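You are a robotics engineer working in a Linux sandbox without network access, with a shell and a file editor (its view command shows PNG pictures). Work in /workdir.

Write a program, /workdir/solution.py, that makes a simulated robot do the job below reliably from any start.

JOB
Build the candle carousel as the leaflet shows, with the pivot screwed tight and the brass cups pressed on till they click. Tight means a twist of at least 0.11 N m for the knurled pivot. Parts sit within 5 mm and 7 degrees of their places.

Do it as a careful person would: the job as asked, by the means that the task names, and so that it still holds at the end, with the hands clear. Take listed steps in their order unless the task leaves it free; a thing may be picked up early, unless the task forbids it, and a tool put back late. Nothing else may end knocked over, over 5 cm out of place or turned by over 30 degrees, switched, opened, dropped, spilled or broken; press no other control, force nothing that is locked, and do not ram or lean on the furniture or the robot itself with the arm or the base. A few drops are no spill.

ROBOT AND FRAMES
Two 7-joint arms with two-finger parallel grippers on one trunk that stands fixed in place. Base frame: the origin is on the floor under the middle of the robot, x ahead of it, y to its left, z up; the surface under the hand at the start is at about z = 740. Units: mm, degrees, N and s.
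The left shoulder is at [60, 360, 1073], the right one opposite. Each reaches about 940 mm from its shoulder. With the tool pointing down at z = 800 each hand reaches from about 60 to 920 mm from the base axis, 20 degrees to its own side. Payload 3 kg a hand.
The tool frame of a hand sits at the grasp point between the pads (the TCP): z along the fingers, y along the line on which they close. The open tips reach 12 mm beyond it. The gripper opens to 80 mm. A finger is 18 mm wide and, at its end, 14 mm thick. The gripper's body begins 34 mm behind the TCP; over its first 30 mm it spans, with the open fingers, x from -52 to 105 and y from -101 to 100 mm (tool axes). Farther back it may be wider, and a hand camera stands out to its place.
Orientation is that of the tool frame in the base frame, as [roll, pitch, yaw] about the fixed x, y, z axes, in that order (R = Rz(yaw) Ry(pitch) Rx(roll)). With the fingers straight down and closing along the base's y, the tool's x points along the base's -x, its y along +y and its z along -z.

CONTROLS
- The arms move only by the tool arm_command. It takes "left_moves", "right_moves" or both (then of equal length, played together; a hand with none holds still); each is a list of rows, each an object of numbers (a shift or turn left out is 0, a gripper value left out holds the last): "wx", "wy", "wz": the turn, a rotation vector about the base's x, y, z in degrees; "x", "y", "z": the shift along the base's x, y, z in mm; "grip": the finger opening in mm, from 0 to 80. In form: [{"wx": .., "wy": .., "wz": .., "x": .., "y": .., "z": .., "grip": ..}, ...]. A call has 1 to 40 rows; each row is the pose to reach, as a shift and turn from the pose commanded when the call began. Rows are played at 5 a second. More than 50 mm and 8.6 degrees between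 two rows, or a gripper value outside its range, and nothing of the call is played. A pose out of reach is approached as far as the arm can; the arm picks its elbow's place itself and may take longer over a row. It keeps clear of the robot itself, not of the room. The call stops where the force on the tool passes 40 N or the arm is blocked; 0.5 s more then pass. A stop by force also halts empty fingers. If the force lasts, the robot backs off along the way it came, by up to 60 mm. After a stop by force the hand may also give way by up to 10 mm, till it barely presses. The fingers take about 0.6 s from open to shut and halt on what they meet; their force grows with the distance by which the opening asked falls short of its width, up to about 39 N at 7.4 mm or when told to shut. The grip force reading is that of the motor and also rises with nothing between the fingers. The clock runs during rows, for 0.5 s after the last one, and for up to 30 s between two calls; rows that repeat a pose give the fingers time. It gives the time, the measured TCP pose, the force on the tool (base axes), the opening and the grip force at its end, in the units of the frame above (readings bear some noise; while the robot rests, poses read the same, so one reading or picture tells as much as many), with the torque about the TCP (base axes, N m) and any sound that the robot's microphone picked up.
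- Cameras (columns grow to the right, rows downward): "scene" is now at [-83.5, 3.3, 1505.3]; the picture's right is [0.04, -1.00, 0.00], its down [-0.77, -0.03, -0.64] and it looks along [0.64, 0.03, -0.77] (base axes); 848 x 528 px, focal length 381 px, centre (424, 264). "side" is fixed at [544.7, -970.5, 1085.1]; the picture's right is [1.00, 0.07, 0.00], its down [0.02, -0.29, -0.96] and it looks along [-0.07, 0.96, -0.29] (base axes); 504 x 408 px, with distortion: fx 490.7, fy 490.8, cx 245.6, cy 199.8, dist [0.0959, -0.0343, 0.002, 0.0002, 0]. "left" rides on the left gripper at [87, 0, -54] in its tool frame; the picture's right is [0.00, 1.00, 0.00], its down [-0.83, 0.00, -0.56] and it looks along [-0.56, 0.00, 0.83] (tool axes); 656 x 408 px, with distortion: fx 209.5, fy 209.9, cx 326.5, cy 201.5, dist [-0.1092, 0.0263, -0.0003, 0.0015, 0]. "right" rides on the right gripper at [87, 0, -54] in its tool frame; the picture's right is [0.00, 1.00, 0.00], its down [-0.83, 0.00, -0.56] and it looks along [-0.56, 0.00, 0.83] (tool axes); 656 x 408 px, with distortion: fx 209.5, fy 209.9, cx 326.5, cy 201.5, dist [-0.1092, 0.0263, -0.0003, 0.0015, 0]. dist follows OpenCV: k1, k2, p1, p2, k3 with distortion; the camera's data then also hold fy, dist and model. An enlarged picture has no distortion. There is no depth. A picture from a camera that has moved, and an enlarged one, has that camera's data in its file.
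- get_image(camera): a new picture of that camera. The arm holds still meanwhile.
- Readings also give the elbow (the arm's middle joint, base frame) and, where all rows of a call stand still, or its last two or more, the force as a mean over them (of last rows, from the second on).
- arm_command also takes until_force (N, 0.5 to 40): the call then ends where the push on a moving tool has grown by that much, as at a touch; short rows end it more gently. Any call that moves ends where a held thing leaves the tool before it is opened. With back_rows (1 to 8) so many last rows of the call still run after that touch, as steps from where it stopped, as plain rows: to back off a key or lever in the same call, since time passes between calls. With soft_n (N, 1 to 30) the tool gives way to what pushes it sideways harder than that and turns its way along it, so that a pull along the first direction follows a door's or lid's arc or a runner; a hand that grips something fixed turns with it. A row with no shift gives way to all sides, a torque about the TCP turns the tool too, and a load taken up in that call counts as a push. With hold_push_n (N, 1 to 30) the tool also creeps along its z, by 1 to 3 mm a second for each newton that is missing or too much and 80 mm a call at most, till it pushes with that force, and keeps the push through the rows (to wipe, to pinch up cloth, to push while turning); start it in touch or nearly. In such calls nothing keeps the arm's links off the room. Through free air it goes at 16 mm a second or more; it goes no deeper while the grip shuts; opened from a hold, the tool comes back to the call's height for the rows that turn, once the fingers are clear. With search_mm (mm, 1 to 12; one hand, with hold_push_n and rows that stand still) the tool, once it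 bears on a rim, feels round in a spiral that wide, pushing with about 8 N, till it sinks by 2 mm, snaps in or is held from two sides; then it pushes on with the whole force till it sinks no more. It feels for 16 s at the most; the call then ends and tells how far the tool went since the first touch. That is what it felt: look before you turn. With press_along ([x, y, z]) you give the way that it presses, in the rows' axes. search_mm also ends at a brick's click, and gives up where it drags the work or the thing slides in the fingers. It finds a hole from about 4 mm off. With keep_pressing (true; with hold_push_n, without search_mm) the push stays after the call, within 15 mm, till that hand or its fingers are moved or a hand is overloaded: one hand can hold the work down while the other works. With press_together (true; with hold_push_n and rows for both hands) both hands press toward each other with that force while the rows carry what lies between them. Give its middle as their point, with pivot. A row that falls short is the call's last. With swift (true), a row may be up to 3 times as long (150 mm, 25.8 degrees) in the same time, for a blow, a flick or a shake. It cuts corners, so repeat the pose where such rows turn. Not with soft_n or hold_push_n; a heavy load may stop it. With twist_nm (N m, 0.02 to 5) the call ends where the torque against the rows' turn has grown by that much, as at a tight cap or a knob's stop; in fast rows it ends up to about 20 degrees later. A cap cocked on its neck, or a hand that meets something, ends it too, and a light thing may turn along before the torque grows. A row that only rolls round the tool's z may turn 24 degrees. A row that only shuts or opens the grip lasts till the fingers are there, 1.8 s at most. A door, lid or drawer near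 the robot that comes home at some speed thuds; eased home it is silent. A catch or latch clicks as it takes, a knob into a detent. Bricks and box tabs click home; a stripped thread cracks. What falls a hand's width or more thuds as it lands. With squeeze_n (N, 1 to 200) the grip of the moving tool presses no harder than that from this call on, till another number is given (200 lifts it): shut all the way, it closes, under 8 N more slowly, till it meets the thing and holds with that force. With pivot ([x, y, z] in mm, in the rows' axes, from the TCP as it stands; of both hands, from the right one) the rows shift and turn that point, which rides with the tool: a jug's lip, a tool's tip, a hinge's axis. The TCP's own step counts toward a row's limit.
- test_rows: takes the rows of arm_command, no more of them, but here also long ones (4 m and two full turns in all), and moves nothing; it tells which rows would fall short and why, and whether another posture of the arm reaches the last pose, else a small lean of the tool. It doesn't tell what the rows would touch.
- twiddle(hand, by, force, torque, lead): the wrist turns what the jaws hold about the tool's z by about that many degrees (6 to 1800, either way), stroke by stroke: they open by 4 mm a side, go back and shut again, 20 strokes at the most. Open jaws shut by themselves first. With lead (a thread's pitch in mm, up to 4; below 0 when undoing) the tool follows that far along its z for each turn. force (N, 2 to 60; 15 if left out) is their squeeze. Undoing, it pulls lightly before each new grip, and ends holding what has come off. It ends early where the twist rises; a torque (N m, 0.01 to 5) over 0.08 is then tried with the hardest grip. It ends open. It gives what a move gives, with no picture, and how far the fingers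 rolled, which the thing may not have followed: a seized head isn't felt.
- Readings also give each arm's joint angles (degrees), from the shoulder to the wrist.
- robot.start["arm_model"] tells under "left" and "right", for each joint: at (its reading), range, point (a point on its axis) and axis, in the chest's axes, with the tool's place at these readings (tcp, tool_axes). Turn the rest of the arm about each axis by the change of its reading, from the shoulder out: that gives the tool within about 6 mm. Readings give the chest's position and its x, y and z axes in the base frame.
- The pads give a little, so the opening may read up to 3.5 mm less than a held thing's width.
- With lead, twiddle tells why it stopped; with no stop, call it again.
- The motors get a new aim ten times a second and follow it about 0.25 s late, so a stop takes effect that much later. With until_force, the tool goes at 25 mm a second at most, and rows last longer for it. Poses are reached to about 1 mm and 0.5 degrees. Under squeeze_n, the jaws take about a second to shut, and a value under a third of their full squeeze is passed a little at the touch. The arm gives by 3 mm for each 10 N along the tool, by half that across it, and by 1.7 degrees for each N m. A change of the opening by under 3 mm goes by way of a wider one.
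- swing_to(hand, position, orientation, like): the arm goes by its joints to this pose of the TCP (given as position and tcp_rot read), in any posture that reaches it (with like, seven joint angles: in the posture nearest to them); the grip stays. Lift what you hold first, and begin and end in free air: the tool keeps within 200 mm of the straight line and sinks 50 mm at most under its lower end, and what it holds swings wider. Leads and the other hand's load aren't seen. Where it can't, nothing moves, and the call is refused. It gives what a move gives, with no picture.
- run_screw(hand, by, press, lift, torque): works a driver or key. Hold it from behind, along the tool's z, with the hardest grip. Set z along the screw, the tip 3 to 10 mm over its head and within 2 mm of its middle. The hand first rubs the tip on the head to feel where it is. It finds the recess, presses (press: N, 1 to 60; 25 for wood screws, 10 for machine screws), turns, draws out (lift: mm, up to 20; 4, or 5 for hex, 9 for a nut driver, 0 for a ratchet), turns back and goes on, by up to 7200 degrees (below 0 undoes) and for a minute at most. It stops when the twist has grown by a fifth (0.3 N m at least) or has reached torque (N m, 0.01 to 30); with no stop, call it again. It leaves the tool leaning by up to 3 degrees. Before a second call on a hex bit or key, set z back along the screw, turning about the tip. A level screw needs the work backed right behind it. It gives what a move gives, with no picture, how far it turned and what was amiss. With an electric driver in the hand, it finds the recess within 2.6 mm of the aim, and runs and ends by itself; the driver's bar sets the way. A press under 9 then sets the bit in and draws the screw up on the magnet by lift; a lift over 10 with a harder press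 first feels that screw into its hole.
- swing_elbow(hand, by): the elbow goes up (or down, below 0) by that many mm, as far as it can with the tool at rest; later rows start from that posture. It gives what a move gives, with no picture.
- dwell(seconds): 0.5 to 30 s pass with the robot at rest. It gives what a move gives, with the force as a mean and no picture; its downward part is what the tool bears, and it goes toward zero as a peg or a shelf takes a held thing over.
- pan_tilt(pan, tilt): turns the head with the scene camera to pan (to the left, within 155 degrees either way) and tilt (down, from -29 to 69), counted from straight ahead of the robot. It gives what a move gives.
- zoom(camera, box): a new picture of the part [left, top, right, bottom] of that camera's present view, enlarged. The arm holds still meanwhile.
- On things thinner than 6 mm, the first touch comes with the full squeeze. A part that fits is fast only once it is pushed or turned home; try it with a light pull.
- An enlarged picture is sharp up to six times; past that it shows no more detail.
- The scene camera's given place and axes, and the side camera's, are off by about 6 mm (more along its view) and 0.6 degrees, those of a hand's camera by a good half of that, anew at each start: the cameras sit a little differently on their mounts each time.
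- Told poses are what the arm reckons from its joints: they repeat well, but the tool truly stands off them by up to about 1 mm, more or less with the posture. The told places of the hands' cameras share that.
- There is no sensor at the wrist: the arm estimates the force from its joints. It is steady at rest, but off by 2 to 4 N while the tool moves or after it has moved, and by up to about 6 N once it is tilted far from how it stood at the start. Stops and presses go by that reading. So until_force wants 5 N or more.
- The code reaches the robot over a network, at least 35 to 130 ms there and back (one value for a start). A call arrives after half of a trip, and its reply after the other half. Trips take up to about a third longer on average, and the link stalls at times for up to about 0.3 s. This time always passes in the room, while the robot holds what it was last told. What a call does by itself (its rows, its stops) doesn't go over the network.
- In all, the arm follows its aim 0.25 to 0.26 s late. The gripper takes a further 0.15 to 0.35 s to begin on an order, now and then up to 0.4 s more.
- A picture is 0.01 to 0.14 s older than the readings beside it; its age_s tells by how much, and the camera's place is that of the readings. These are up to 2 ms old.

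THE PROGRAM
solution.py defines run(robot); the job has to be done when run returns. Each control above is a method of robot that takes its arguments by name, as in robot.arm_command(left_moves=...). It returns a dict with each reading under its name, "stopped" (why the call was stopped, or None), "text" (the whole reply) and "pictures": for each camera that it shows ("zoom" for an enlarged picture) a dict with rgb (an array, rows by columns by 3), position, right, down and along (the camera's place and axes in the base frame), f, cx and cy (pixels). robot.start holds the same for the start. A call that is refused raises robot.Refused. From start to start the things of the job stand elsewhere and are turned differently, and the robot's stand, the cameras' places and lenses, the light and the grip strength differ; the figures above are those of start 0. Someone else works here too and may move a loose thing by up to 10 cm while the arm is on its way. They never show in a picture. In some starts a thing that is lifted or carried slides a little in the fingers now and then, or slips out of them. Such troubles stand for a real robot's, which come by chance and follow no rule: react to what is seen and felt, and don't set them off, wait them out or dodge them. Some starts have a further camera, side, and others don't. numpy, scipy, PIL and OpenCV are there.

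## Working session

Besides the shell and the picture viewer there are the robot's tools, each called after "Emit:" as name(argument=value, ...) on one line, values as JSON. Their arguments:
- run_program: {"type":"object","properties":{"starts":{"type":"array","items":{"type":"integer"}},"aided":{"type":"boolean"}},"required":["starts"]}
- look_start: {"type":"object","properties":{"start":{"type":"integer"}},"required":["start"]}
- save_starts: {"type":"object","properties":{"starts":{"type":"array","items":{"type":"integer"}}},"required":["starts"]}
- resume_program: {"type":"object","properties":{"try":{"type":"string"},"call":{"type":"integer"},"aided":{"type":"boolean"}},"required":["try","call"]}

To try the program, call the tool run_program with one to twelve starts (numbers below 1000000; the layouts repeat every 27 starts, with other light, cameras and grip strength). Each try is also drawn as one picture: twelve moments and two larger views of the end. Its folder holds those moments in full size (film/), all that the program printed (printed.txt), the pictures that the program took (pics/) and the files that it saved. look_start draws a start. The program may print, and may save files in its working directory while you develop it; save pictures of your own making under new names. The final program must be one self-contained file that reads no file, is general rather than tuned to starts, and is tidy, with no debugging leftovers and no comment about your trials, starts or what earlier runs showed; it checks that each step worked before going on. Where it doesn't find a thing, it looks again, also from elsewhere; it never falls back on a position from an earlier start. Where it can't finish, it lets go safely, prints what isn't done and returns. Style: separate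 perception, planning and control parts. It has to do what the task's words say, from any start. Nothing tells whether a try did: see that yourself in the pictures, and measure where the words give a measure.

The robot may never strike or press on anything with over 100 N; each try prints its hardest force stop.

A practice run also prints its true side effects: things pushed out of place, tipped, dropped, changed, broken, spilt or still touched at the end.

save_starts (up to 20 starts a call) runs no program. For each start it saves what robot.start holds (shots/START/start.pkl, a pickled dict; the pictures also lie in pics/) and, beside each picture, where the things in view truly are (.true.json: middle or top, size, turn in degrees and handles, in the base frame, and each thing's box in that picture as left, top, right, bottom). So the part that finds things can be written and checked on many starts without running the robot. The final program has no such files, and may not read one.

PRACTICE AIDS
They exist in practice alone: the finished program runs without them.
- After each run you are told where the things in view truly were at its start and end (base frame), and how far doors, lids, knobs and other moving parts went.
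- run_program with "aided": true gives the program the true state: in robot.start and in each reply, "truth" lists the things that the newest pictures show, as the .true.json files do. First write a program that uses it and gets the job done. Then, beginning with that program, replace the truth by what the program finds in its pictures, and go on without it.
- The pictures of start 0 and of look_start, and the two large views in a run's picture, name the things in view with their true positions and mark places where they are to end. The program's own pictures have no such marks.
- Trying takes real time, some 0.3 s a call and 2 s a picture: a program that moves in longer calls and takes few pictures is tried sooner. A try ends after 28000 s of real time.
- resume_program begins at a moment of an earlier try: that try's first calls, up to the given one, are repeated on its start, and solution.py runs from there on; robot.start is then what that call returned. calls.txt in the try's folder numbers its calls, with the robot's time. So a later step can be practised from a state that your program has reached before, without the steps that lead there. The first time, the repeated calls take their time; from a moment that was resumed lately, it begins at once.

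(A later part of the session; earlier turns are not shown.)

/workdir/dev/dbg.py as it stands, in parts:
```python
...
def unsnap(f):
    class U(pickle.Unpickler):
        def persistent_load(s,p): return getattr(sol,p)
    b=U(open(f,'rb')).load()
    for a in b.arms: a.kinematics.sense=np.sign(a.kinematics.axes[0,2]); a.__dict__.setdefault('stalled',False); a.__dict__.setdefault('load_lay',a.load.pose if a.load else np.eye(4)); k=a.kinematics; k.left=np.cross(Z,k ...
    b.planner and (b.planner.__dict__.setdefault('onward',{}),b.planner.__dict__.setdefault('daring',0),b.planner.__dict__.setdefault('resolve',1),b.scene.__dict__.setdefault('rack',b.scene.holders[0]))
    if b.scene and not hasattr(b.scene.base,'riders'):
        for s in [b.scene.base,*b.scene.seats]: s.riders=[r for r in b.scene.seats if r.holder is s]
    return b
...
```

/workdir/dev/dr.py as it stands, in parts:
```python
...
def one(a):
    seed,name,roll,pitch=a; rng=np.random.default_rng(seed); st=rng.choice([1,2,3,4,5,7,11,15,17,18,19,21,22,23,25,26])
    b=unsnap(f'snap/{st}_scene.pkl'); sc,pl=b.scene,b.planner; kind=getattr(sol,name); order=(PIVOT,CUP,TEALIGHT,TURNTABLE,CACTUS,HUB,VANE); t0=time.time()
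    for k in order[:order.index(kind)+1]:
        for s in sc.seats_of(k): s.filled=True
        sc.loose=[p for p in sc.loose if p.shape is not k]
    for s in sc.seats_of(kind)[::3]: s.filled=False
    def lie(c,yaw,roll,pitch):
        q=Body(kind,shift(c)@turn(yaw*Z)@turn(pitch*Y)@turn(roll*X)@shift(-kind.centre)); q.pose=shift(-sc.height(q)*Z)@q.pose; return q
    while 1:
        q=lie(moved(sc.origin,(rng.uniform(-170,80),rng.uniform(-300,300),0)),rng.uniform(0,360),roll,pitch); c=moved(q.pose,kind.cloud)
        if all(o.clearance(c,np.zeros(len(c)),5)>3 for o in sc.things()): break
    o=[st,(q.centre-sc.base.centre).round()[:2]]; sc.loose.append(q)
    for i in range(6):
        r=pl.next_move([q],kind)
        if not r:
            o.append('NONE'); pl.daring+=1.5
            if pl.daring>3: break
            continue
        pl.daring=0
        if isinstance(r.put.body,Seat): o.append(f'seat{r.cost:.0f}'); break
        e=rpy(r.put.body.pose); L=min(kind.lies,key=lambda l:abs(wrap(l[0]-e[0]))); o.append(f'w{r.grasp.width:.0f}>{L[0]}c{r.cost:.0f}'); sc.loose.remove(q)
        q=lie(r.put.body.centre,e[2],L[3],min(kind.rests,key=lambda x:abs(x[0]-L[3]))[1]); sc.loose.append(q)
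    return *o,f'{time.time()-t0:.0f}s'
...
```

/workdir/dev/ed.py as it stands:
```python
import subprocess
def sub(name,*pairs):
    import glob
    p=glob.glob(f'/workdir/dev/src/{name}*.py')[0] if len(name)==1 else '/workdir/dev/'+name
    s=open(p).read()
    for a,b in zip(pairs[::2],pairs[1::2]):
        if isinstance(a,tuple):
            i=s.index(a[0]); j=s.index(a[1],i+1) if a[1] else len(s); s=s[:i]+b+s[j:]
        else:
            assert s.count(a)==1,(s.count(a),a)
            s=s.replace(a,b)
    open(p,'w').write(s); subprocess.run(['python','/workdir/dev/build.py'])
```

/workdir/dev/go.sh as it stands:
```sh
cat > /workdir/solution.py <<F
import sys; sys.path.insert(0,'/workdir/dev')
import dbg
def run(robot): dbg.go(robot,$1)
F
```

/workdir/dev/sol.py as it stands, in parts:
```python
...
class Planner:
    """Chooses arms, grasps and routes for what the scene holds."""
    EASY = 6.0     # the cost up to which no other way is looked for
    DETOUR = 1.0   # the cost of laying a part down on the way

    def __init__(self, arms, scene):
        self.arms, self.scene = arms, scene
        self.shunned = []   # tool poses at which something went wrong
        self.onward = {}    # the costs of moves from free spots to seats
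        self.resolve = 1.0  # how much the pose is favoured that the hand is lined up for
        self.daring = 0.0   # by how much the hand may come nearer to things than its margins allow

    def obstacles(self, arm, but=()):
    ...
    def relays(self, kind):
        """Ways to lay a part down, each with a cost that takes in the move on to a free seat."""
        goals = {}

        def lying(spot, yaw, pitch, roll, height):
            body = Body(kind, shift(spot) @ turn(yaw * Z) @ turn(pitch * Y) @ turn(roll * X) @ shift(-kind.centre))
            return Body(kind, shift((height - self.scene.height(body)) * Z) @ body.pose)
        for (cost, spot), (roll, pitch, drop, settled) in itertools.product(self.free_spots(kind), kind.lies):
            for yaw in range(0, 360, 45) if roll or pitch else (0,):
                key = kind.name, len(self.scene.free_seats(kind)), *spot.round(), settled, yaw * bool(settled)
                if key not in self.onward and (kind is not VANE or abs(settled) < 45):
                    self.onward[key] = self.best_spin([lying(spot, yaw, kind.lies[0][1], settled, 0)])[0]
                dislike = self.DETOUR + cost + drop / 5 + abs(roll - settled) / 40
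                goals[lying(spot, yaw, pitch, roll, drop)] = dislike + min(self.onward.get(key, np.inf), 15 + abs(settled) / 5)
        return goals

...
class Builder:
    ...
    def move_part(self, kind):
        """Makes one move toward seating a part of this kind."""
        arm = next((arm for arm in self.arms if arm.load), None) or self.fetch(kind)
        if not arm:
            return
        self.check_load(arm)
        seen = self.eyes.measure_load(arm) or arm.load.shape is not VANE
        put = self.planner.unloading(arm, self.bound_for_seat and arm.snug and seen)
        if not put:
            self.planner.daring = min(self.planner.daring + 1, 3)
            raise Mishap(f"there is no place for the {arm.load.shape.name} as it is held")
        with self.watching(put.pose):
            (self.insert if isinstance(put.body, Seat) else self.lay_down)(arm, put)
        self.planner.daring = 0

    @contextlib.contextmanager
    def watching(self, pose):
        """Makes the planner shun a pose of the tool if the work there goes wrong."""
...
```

```bash
cd /workdir/dev; cat > e1.py <<'E'
from ed import sub
sub('f',"    DETOUR = 1.0   # the cost of laying a part down on the way\n","",
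"        self.resolve = 1.0 ","        self.detours = 0    # how often parts were laid down since one was last seated\n        self.resolve = 1.0 ",
"dislike = self.DETOUR + cost","dislike = 1 + 2.5 * self.detours + cost")
sub('i',"        self.planner.daring = 0\n\n","        self.planner.daring = 0\n        self.planner.detours = 0 if isinstance(put.body, Seat) else self.planner.detours + 1\n\n")
sub('dbg.py',"b.planner.__dict__.setdefault('daring',0),","b.planner.__dict__.setdefault('daring',0),b.planner.__dict__.setdefault('detours',0),")
sub('dr.py',"; sc.loose.remove(q)\n","; sc.loose.remove(q); pl.detours+=1\n")
E
python e1.py; bash go.sh ""; cat src/g_ctrl.py; cat src/h_eyes.py
```

```text
# ======================================================================================
# Control: the arms and the cameras
# ======================================================================================

SIDES = "left", "right"
ROW_SECONDS = 0.2


class Mishap(Exception):
    """A step didn't go as planned; it may be tried again."""


class Arm:
    """One arm: its readings, the pose that it was last told, its load and its moves."""

    def __init__(self, rig, side):
        self.rig, self.side = rig, side
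        reading = rig.reading
        chest = frame(np.array(reading["chest axes"]).T, reading["chest position"])
        self.kinematics = Kinematics(reading["arm_model"][side], chest)
        self.rest = shift(self.kinematics.shoulder + (320, 0, 170)) @ DOWN
        self.outlook = pinch(self.kinematics.shoulder * (1, 0.7, 1) + (570, 0, 70))
        self.aim = self.pose
        self.stalled = False   # a move has fallen short since the arm was last straightened
        self.load = None   # the part between the fingers, with its pose in the tool frame
        self.load_width = 0.0
        self.load_lay = np.eye(4)   # its pose before the fingers closed on it

    @property
    def pose(self):
        return tool_pose(self.rig.reading, self.side)

    @property
    def opening(self):
        return self.rig.reading[self.side + "_grip_width"]

    @property
    def joints(self):
        return np.array(self.rig.reading[self.side + "_joint angles"])

    @property
    def holding(self):
        return self.load is not None and abs(self.opening - self.load_width) < 4

    @property
    def snug(self):
        """Whether the pads lie flat on the load; else they have caught it by its edges."""
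        return self.opening < self.load_width + 0.9

    @property
    def askew(self):
        """Whether the elbow has strayed far from the top, where the planner expects it."""
        usual = self.kinematics.inverse([self.aim])[0]
        elbows = self.kinematics.forward(np.vstack([usual, self.joints]))[1][:, 3]
        return norm(elbows[0] - elbows[1]) > 75 or abs(self.joints[2]) > 60

    def bodies(self):
        """The hand and the limbs, as they hide things from a camera."""
        spine = self.kinematics.spine(self.joints[None])[0]
        return [Body(hand_shape(round(self.opening)), self.pose)] + [
            Body(LIMB, shift(a) @ turn(swing(Z, b - a))) for a, b in zip(spine, spine[1:])]

    def rows(self, poses, grip):
        rows = []
        for pose in poses:
            values = np.r_[pose[:3, 3] - self.aim[:3, 3], turn_of(pose @ inverse(self.aim))]
            rows.append(dict(zip(("x", "y", "z", "wx", "wy", "wz"), values.round(3).tolist())))
            if grip is not None:
                rows[-1]["grip"] = float(np.clip(grip, 0, 80))
        return {self.side + "_moves": rows}

    def play(self, poses, grip=None, **options):
        """Plays one row for each pose and returns the last reply."""
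        for first in range(0, len(poses), 40):
            part = poses[first:first + 40]
            reply = self.rig.call("arm_command", **self.rows(part, grip), **options)
            if reply["stopped"] or "out of reach" in reply["text"]:
                self.aim, self.stalled = self.pose, "out of reach" in reply["text"]
                raise Mishap(f"the {self.side} arm stopped: {reply['stopped'] or 'out of reach'}")
            self.aim = part[-1]
        return reply

    def glide(self, pose, speed=150, rest=0, **options):
        """Goes straight to a pose at so many mm a second, and stays there for `rest` rows."""
        degrees = min(8.0, 1 + speed / 15)
        return self.play(steps(self.aim, pose, speed * ROW_SECONDS, degrees) + [pose] * rest, **options)

    def settle(self):
        """At rest in free air: counts the next moves from where the tool is, not from where it was sent."""
        self.aim = self.pose

    def straighten(self):
        """Swings the arm into its usual posture at its place of rest."""
        self.rig.call("swing_to", hand=self.side, position=self.rest[:3, 3].tolist(), orientation=[180, 0, 180],
                      like=self.kinematics.inverse([self.rest])[0][0].tolist())
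        self.aim, self.stalled = self.pose, False

    def grip(self, opening, **options):
        self.play([self.aim], opening, **options)

    def circle(self, centre, angle, degrees, sink=0.0):
        """Turns the hand about the upright through a point, by so many degrees a row."""
        shares = np.linspace(0, 1, int(np.ceil(abs(angle) / degrees)) + 1)[1:]
        return self.play([shift(-share * sink * Z) @ turn(share * angle * Z, centre) @ self.aim for share in shares])


class Rig:
    """The robot with its two arms and its cameras."""

    def __init__(self, robot):
        self.robot = robot
        self.reading = {key: value for key, value in robot.start.items() if key != "pictures"}
        self.arms = {side: Arm(self, side) for side in SIDES}
        self.lenses = {name: robot.start["pictures"][name] for name in ("scene", *SIDES)}
        self.mounts = {side: inverse(arm.pose) @ told_pose(self.lenses[side]) for side, arm in self.arms.items()}
        self.corrections = {name: np.eye(4) for name in self.lenses}
        self.balances = {name: np.ones(3) for name in self.lenses}

    def call(self, name, **arguments):
        try:
            reply = getattr(self.robot, name)(**arguments)
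        except self.robot.Refused as refusal:
            raise Mishap(f"{name} was refused: {refusal}") from refusal
        self.reading.update({key: value for key, value in reply.items() if key in self.reading})
        return reply

    def turn_head(self, pan, tilt):
        self.call("pan_tilt", pan=pan, tilt=tilt)
        self.lenses["scene"] = self.call("get_image", camera="scene")["pictures"]["scene"]

    def camera_pose(self, name):
        told = self.arms[name].pose @ self.mounts[name] if name in SIDES else told_pose(self.lenses[name])
        return told @ self.corrections[name]

    def look(self, name, points):
        """An enlarged view that holds the points, as far as the camera faces them."""
        lens = self.lenses[name]
        q = moved(inverse(self.camera_pose(name)), points)
        q[:, 2] = np.maximum(q[:, 2], 0.45 * norm(q[:, :2], axis=1))
        matrix = np.array([[lens["f"], 0, lens["cx"]], [0, lens.get("fy", lens["f"]), lens["cy"]], [0, 0, 1]])
        distortion = np.array(lens.get("dist", np.zeros(5)), float)
        pixels = cv2.projectPoints(q, np.zeros(3), np.zeros(3), matrix, distortion)[0][:, 0]
        size = np.array(lens["rgb"].shape[1::-1])
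        low, high = np.clip(pixels.min(0), 0, size), np.clip(pixels.max(0), 0, size)
        half = np.minimum(np.maximum((high - low) / 2 + 7, size / 12), size / 2)
        middle = np.clip((low + high) / 2, half, size - half)
        reply = self.call("zoom", camera=name, box=np.r_[middle - half, middle + half].round(1).tolist())
        picture = reply["pictures"]["zoom"]
        screens = self.arms[name].bodies()[:1] if name in SIDES else sum((arm.bodies() for arm in self.arms.values()), [])
        if name in SIDES:
            screens[0].shape = Shape("fingers and palm", screens[0].shape.solids[:1 - len(HAND_BODY)])
        return View(picture, Standpoint(self.camera_pose(name)), self.balances[name], screens)
# ======================================================================================
# Perception at work: which pictures to take, and what to learn from them
# ======================================================================================

class Eyes:
    """Keeps the scene up to date. It moves the head, but never an arm."""
    CELL = 250

    def __init__(self, rig):
        self.rig = rig
        self.scene = Scene(self.find_base())

    def find_base(self, others=()):
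        """The base's pose from the scene camera, which looks to other sides if need be."""
        rig = self.rig
        for direction in (None, (0, 48), (25, 45), (-25, 45), (0, 62)):
            if direction:
                rig.turn_head(*direction)
            view = rig.look("scene", np.array(list(itertools.product((300, 1000), (-560, 560), [TABLE_LEVEL]))))
            base = Body(BASE, spot_base(view))
            rig.balances["scene"] = rig.balances["scene"] * colour_balance(view, base.pose[:3, 3])
            views = [rig.look("scene", base.centre + 1.2 * (base.points - base.centre))]
            for reach in (14, 5):
                fit([base], views, reach, [doubt(12, (0.7, 0.7, 0.01))], others)
            if agreement(base, views, others)[0] > 0.5:
                match_turn(base, 90, views, others, 0)
                return base.pose
            rig.balances["scene"] = np.ones(3)
        raise Mishap("the base isn't to be seen")

    def calibrate_hand(self, arm):
        """Finds where a hand's camera truly sits, from its own fingers and the level base below them."""
        rig, side, base = self.rig, arm.side, self.scene.base
        wide = rig.look(side, base.centre + 1.4 * (base.points - base.centre))
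        gains = colour_balance(wide, base.pose[:3, 3])
        rig.balances[side], wide.rgb = rig.balances[side] * gains, wide.rgb * gains
        close = [rig.look(side, moved(arm.pose, list(itertools.product((-20, 20), ys, (-36, 20)))))
                 for ys in ((-75, 75), (-75, -30), (30, 75))]
        told = wide.standpoint.pose
        hand = Body(Shape("fingers", hand_shape(arm.opening).solids[:1 - len(HAND_BODY)]),
                    told @ inverse(rig.mounts[side] @ rig.corrections[side]))
        standpoint, fixed = Standpoint(told, (5, 0.4)), doubt(0.01, 0.001)
        for view in (wide, *close):
            view.standpoint, view.screens = standpoint, []
        tries = []
        for offset in [(0, 0, 0), *itertools.product((-3.5, 3.5), (-3.5, 3.5), (-6, 6))]:
            standpoint.pose = told @ shift(offset)
            fit([hand], close[:1], 5, [fixed])
            tries.append((agreement(hand, close[:1])[0], standpoint.pose))
        standpoint.pose, standpoint.slack = max(tries, key=lambda entry: entry[0])[1], (0.01, 0.001)
        base.pose = levelled(base.pose, TABLE_LEVEL + TRAY_HEIGHT + BASE_HEIGHT)
        for reach in (20, 6):
            fit([base], [wide], reach, [doubt((15, 15, 3), 0.01)], [hand])
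        match_turn(base, 90, [wide], [hand])
        standpoint.slack = 3, 0.5
        fit([hand, base], [wide, *close], 1.5, [fixed, doubt((5, 5, 2), (0.01, 0.01, 2))])
        rig.corrections[side] = rig.corrections[side] @ inverse(told) @ standpoint.pose
        if min(agreement(hand, close)[0], agreement(base, [wide], [hand])[0]) < 0.5:
            raise Mishap(f"the {side} camera doesn't show the fingers and the base clearly")

    def calibrate_head(self):
        """Lays the scene out round the base as the hands saw it, and makes the scene camera agree."""
        rig = self.rig
        self.scene.lay_out(self.scene.base.pose)
        base, tray = (Body(body.shape, body.pose) for body in (self.scene.base, self.scene.tray))
        views = [rig.look("scene", base.centre + 1.3 * (base.points - base.centre)), rig.look("scene", tray.points)]
        told = views[0].standpoint.pose
        views[0].standpoint = views[1].standpoint = standpoint = Standpoint(told, (8, 0.6))
        fit([base], views[:1], 25, [doubt(0.01, 0.001)])
        fit([base, tray], views, 5, [doubt(0.01, 0.001), doubt(0.5, 0.02)])
        rig.corrections["scene"] = rig.corrections["scene"] @ inverse(told) @ standpoint.pose

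    def find_leaflet(self):
        scene = self.scene
        view = self.rig.look("scene", moved(scene.origin, list(itertools.product((100, 420), (-540, 540), (-27, 220)))))
        scene.leaflet.pose = spot_leaflet(view, scene.origin)
        fit([scene.leaflet], [view], 8, [doubt((8, 8, 0.1), (0.05, 0.05, 3))])

    def cells(self):
        """Points on the tray's level that stand for the whole working area, the nearest to the base first."""
        places = itertools.product((-115, 135), np.arange(-2, 3) * self.CELL, [-BASE_HEIGHT])
        return moved(self.scene.origin, sorted(places, key=norm))

    def survey(self):
        """Takes stock with the scene camera: a close look at each known part and at each blob on the table.

        Returns the places of the blobs that are left unexplained.
        """
        scene = self.scene
        for part in list(scene.loose):
            self.inspect("scene", part.centre, 20)
        view = self.rig.look("scene", moved(scene.origin, list(itertools.product((-260, 300), (-650, 650), (-27, 60)))))
        finder = Finder(scene, view, scene.origin[:3, 3] - BASE_HEIGHT * Z, 700)
        for colour, blob in finder.blobs():
            self.inspect("scene", finder.place_of(blob), 60, 150 if colour == TURNTABLE.colour else 70)
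        wanted = {kind.colour for kind in KINDS if scene.missing(kind) > 0}
        return [finder.place_of(blob) for colour, blob in finder.blobs() if colour in wanted]

    def inspect(self, camera, centre, radius, height=70):
        """Brings the loose parts within a radius of a point up to date."""
        centre = np.r_[centre[:2], self.scene.origin[2, 3] - BASE_HEIGHT]
        known = [part.points for part in self.scene.loose if norm((part.centre - centre)[:2]) < radius]
        view = self.rig.look(camera, np.vstack([centre + ring(radius + 50, 0), centre + ring(radius, height), *known]))
        Finder(self.scene, view, centre, radius).run()
        self.scene.seat_strays()
        if camera in SIDES and self.scene.rack.clearance(centre[None], np.zeros(1), 60) < 60:
            self.measure_rack([view])

    def measure_rack(self, views):
        rack = Body(RACK, self.scene.origin)
        others = [thing for thing in self.scene.things() if thing is not self.scene.rack]
        fit([rack], views, 4, [doubt((2, 1.5, 0.3), (0.01, 0.01, 0.3))], others)
        if agreement(rack, views, others)[0] > 0.6:
            self.scene.rack.pose = rack.pose

    def study(self, camera, part):
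        """Measures a loose part closely. It can't lie below the ground; one that is about upright stands flat."""
        views, others = [self.rig.look(camera, part.points)], self.scene.things()
        fit([part], views, 2, [doubt(3, 8)], others)
        if part.shape in (HUB, TURNTABLE):
            match_turn(part, part.shape.repeat, views, others)
            fit([part], views, 1, [doubt(2, 3)], others)
        ray = unit(part.centre - views[0].eye)
        part.pose = shift(ray / max(-ray[2], 0.6) * np.clip(self.scene.height(part), -3, 0)) @ part.pose
        if part.shape is not VANE and angle_between(part.pose[:3, 2], Z) < 5:
            flat = Body(part.shape, levelled(part.pose, part.pose[2, 3]))
            floating = self.scene.height(flat)
            flat.pose = shift(-floating * (abs(floating) < 2.5) * Z) @ flat.pose
            others.remove(part)
            fit([flat], views, 2, [doubt((3, 3, 0.5), (0.1, 0.1, 2))], others)
            if agreement(flat, views, others, 0.3)[0] > agreement(part, views, others, 0.3)[0] - 0.08:
                part.pose = flat.pose

    def measure_holders(self, arm, seat):
        """Measures the base and what turns on it, up to and with `seat`, from this arm's camera."""
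        chain = [seat]
        while chain[0].holder:
            chain.insert(0, chain[0].holder)
        things = self.scene.things() + ([Body(arm.load.shape, arm.pose @ arm.load.pose)] if arm.load else [])
        for link in chain:
            others = [thing for thing in things if thing not in (link, *link.fixtures())]
            if not link.holder:
                self.measure_base([self.rig.look(arm.side, link.assembly().points)], others)
            elif link.shape.repeat != ROUND:
                disc_only = moved(link.pose, link.shape.solids[0].points * (1.25, 1.25, 1.5))
                self.measure_seated(link, [self.rig.look(arm.side, disc_only)], others)

    def measure_base(self, views, others):
        """Measures the base where it was, else close by, else where the scene camera finds it."""
        base, before = self.scene.base.assembly(), self.scene.base.pose
        for reach in (3, 12, None):
            pose = before if reach else self.find_base([other for other in others if not isinstance(other, Seat)])
            base.pose = levelled(shift(pose[:3, 3] - before[:3, 3]) @ before, before[2, 3])
            fit([base], views, reach or 8, [doubt((8, 8, 1.5), (0.15, 0.15, 2))], others)
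            if agreement(base, views, others)[0] > 0.55:
                if agreement(Body(base.shape.off_axis(), base.pose), views, others)[0] < 0.5:
                    match_turn(base, 90, views, others, 8)
                    fit([base], views, 2, [doubt(1, (0.15, 0.15, 2))], others)
                self.scene.base.pose = base.pose
                return
        raise Mishap("the base isn't where it was")

    @staticmethod
    def measure_seated(seat, views, others):
        """Measures the turntable or the hub, which have a little play and may have turned."""
        seat.offset = seat.place @ turn(heading((inverse(seat.place) @ seat.offset)[:3, 0]) * Z)
        body = seat.assembly()
        fit([body], views, 2, [doubt((0.4, 0.4, 0.25), (0.3, 0.3, 0.01))], others)
        match_turn(body, 360 if seat.fixtures() else seat.shape.repeat, views, others, 8)
        fit([body], views, 1.5, [doubt((0.3, 0.3, 0.15), (0.2, 0.2, 2))], others)
        seat.pose = body.pose

    def measure_load(self, arm):
        """Measures how the part lies in the hand, and returns whether it was seen.

        The pads keep it in their middle, but it may have slid or turned.
        """
        load, tool = arm.load, arm.pose
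        kind, expected = load.shape, tool @ load.pose
        views = [self.rig.look(arm.side, moved(expected, kind.centre + 1.15 * (kind.points - kind.centre)))]
        pads = tool @ shift(PAD_MIDDLE * Z)
        across, roll = (0.005, 0.2) if arm.snug else (1, 10)
        if kind is CUP:   # its rim touches each pad in one point only
            roll = max(roll, 2)

        def tried(change, reach, twist=roll):
            body = Body(kind, tool @ change @ load.pose)
            lever = pads[:3, 3] - body.pose[:3, 3]
            fit([body], views, reach, [doubt((reach, across, reach), (twist, 2 * reach, twist), tool[:3, :3], lever)])
            pose = nearest_likeness(body, expected) if kind.repeat == ROUND else body.pose
            distance, angle = gap(pads, pose @ inverse(expected) @ pads)
            surprise = distance / 60 + min(angle, 50) / 250 + gap(pose, tool @ arm.load_lay)[1] / 1500
            return agreement(body, views, (), 0.35)[0] - surprise, pose
        tries = [tried(np.eye(4), reach) for reach in (1, 3)]
        pitches = [turn(pitch * Y, PAD_MIDDLE * Z) for pitch in (0, -14, 14, -30, 30)]
        if max(score for score, _ in tries) < 0.8:
            tries += [tried(pitch @ shift(z * Z), 5) for pitch in pitches for z in (0, 5)]
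            tries += [tried(shift(x * X), 5) for x in (-6, 6)]
        if max(score for score, _ in tries) < 0.6:
            rolls = [load.pose @ turn(angle * X, VANE_AXIS) @ inverse(load.pose)
                     for angle in ((0, -90, -50, -30, 30, 50, 90) if kind is VANE else (0,))]
            tries += [tried(pitch @ rolled, 10, max(roll, 2)) for pitch in pitches[:3] for rolled in rolls]
        score, pose = max(tries, key=lambda entry: entry[0])
        if score > 0.42:
            load.pose = inverse(tool) @ pose
        return score > 0.42

    def confirm(self, camera, seat):
        """Whether a part is seen to sit on a seat."""
        part, others = Body(seat.shape, seat.pose), [other for other in self.scene.things() if other is not seat]
        views = [self.rig.look(camera, part.points)]
        fit([part], views, 3, [doubt(1, 3)], others)
        return agreement(part, views, others)[0] > 0.45 and seat.matches(part)


def levelled(pose, z):
    return shift((*pose[:2, 3], z)) @ turn(heading(pose[:3, 0]) * Z)
```

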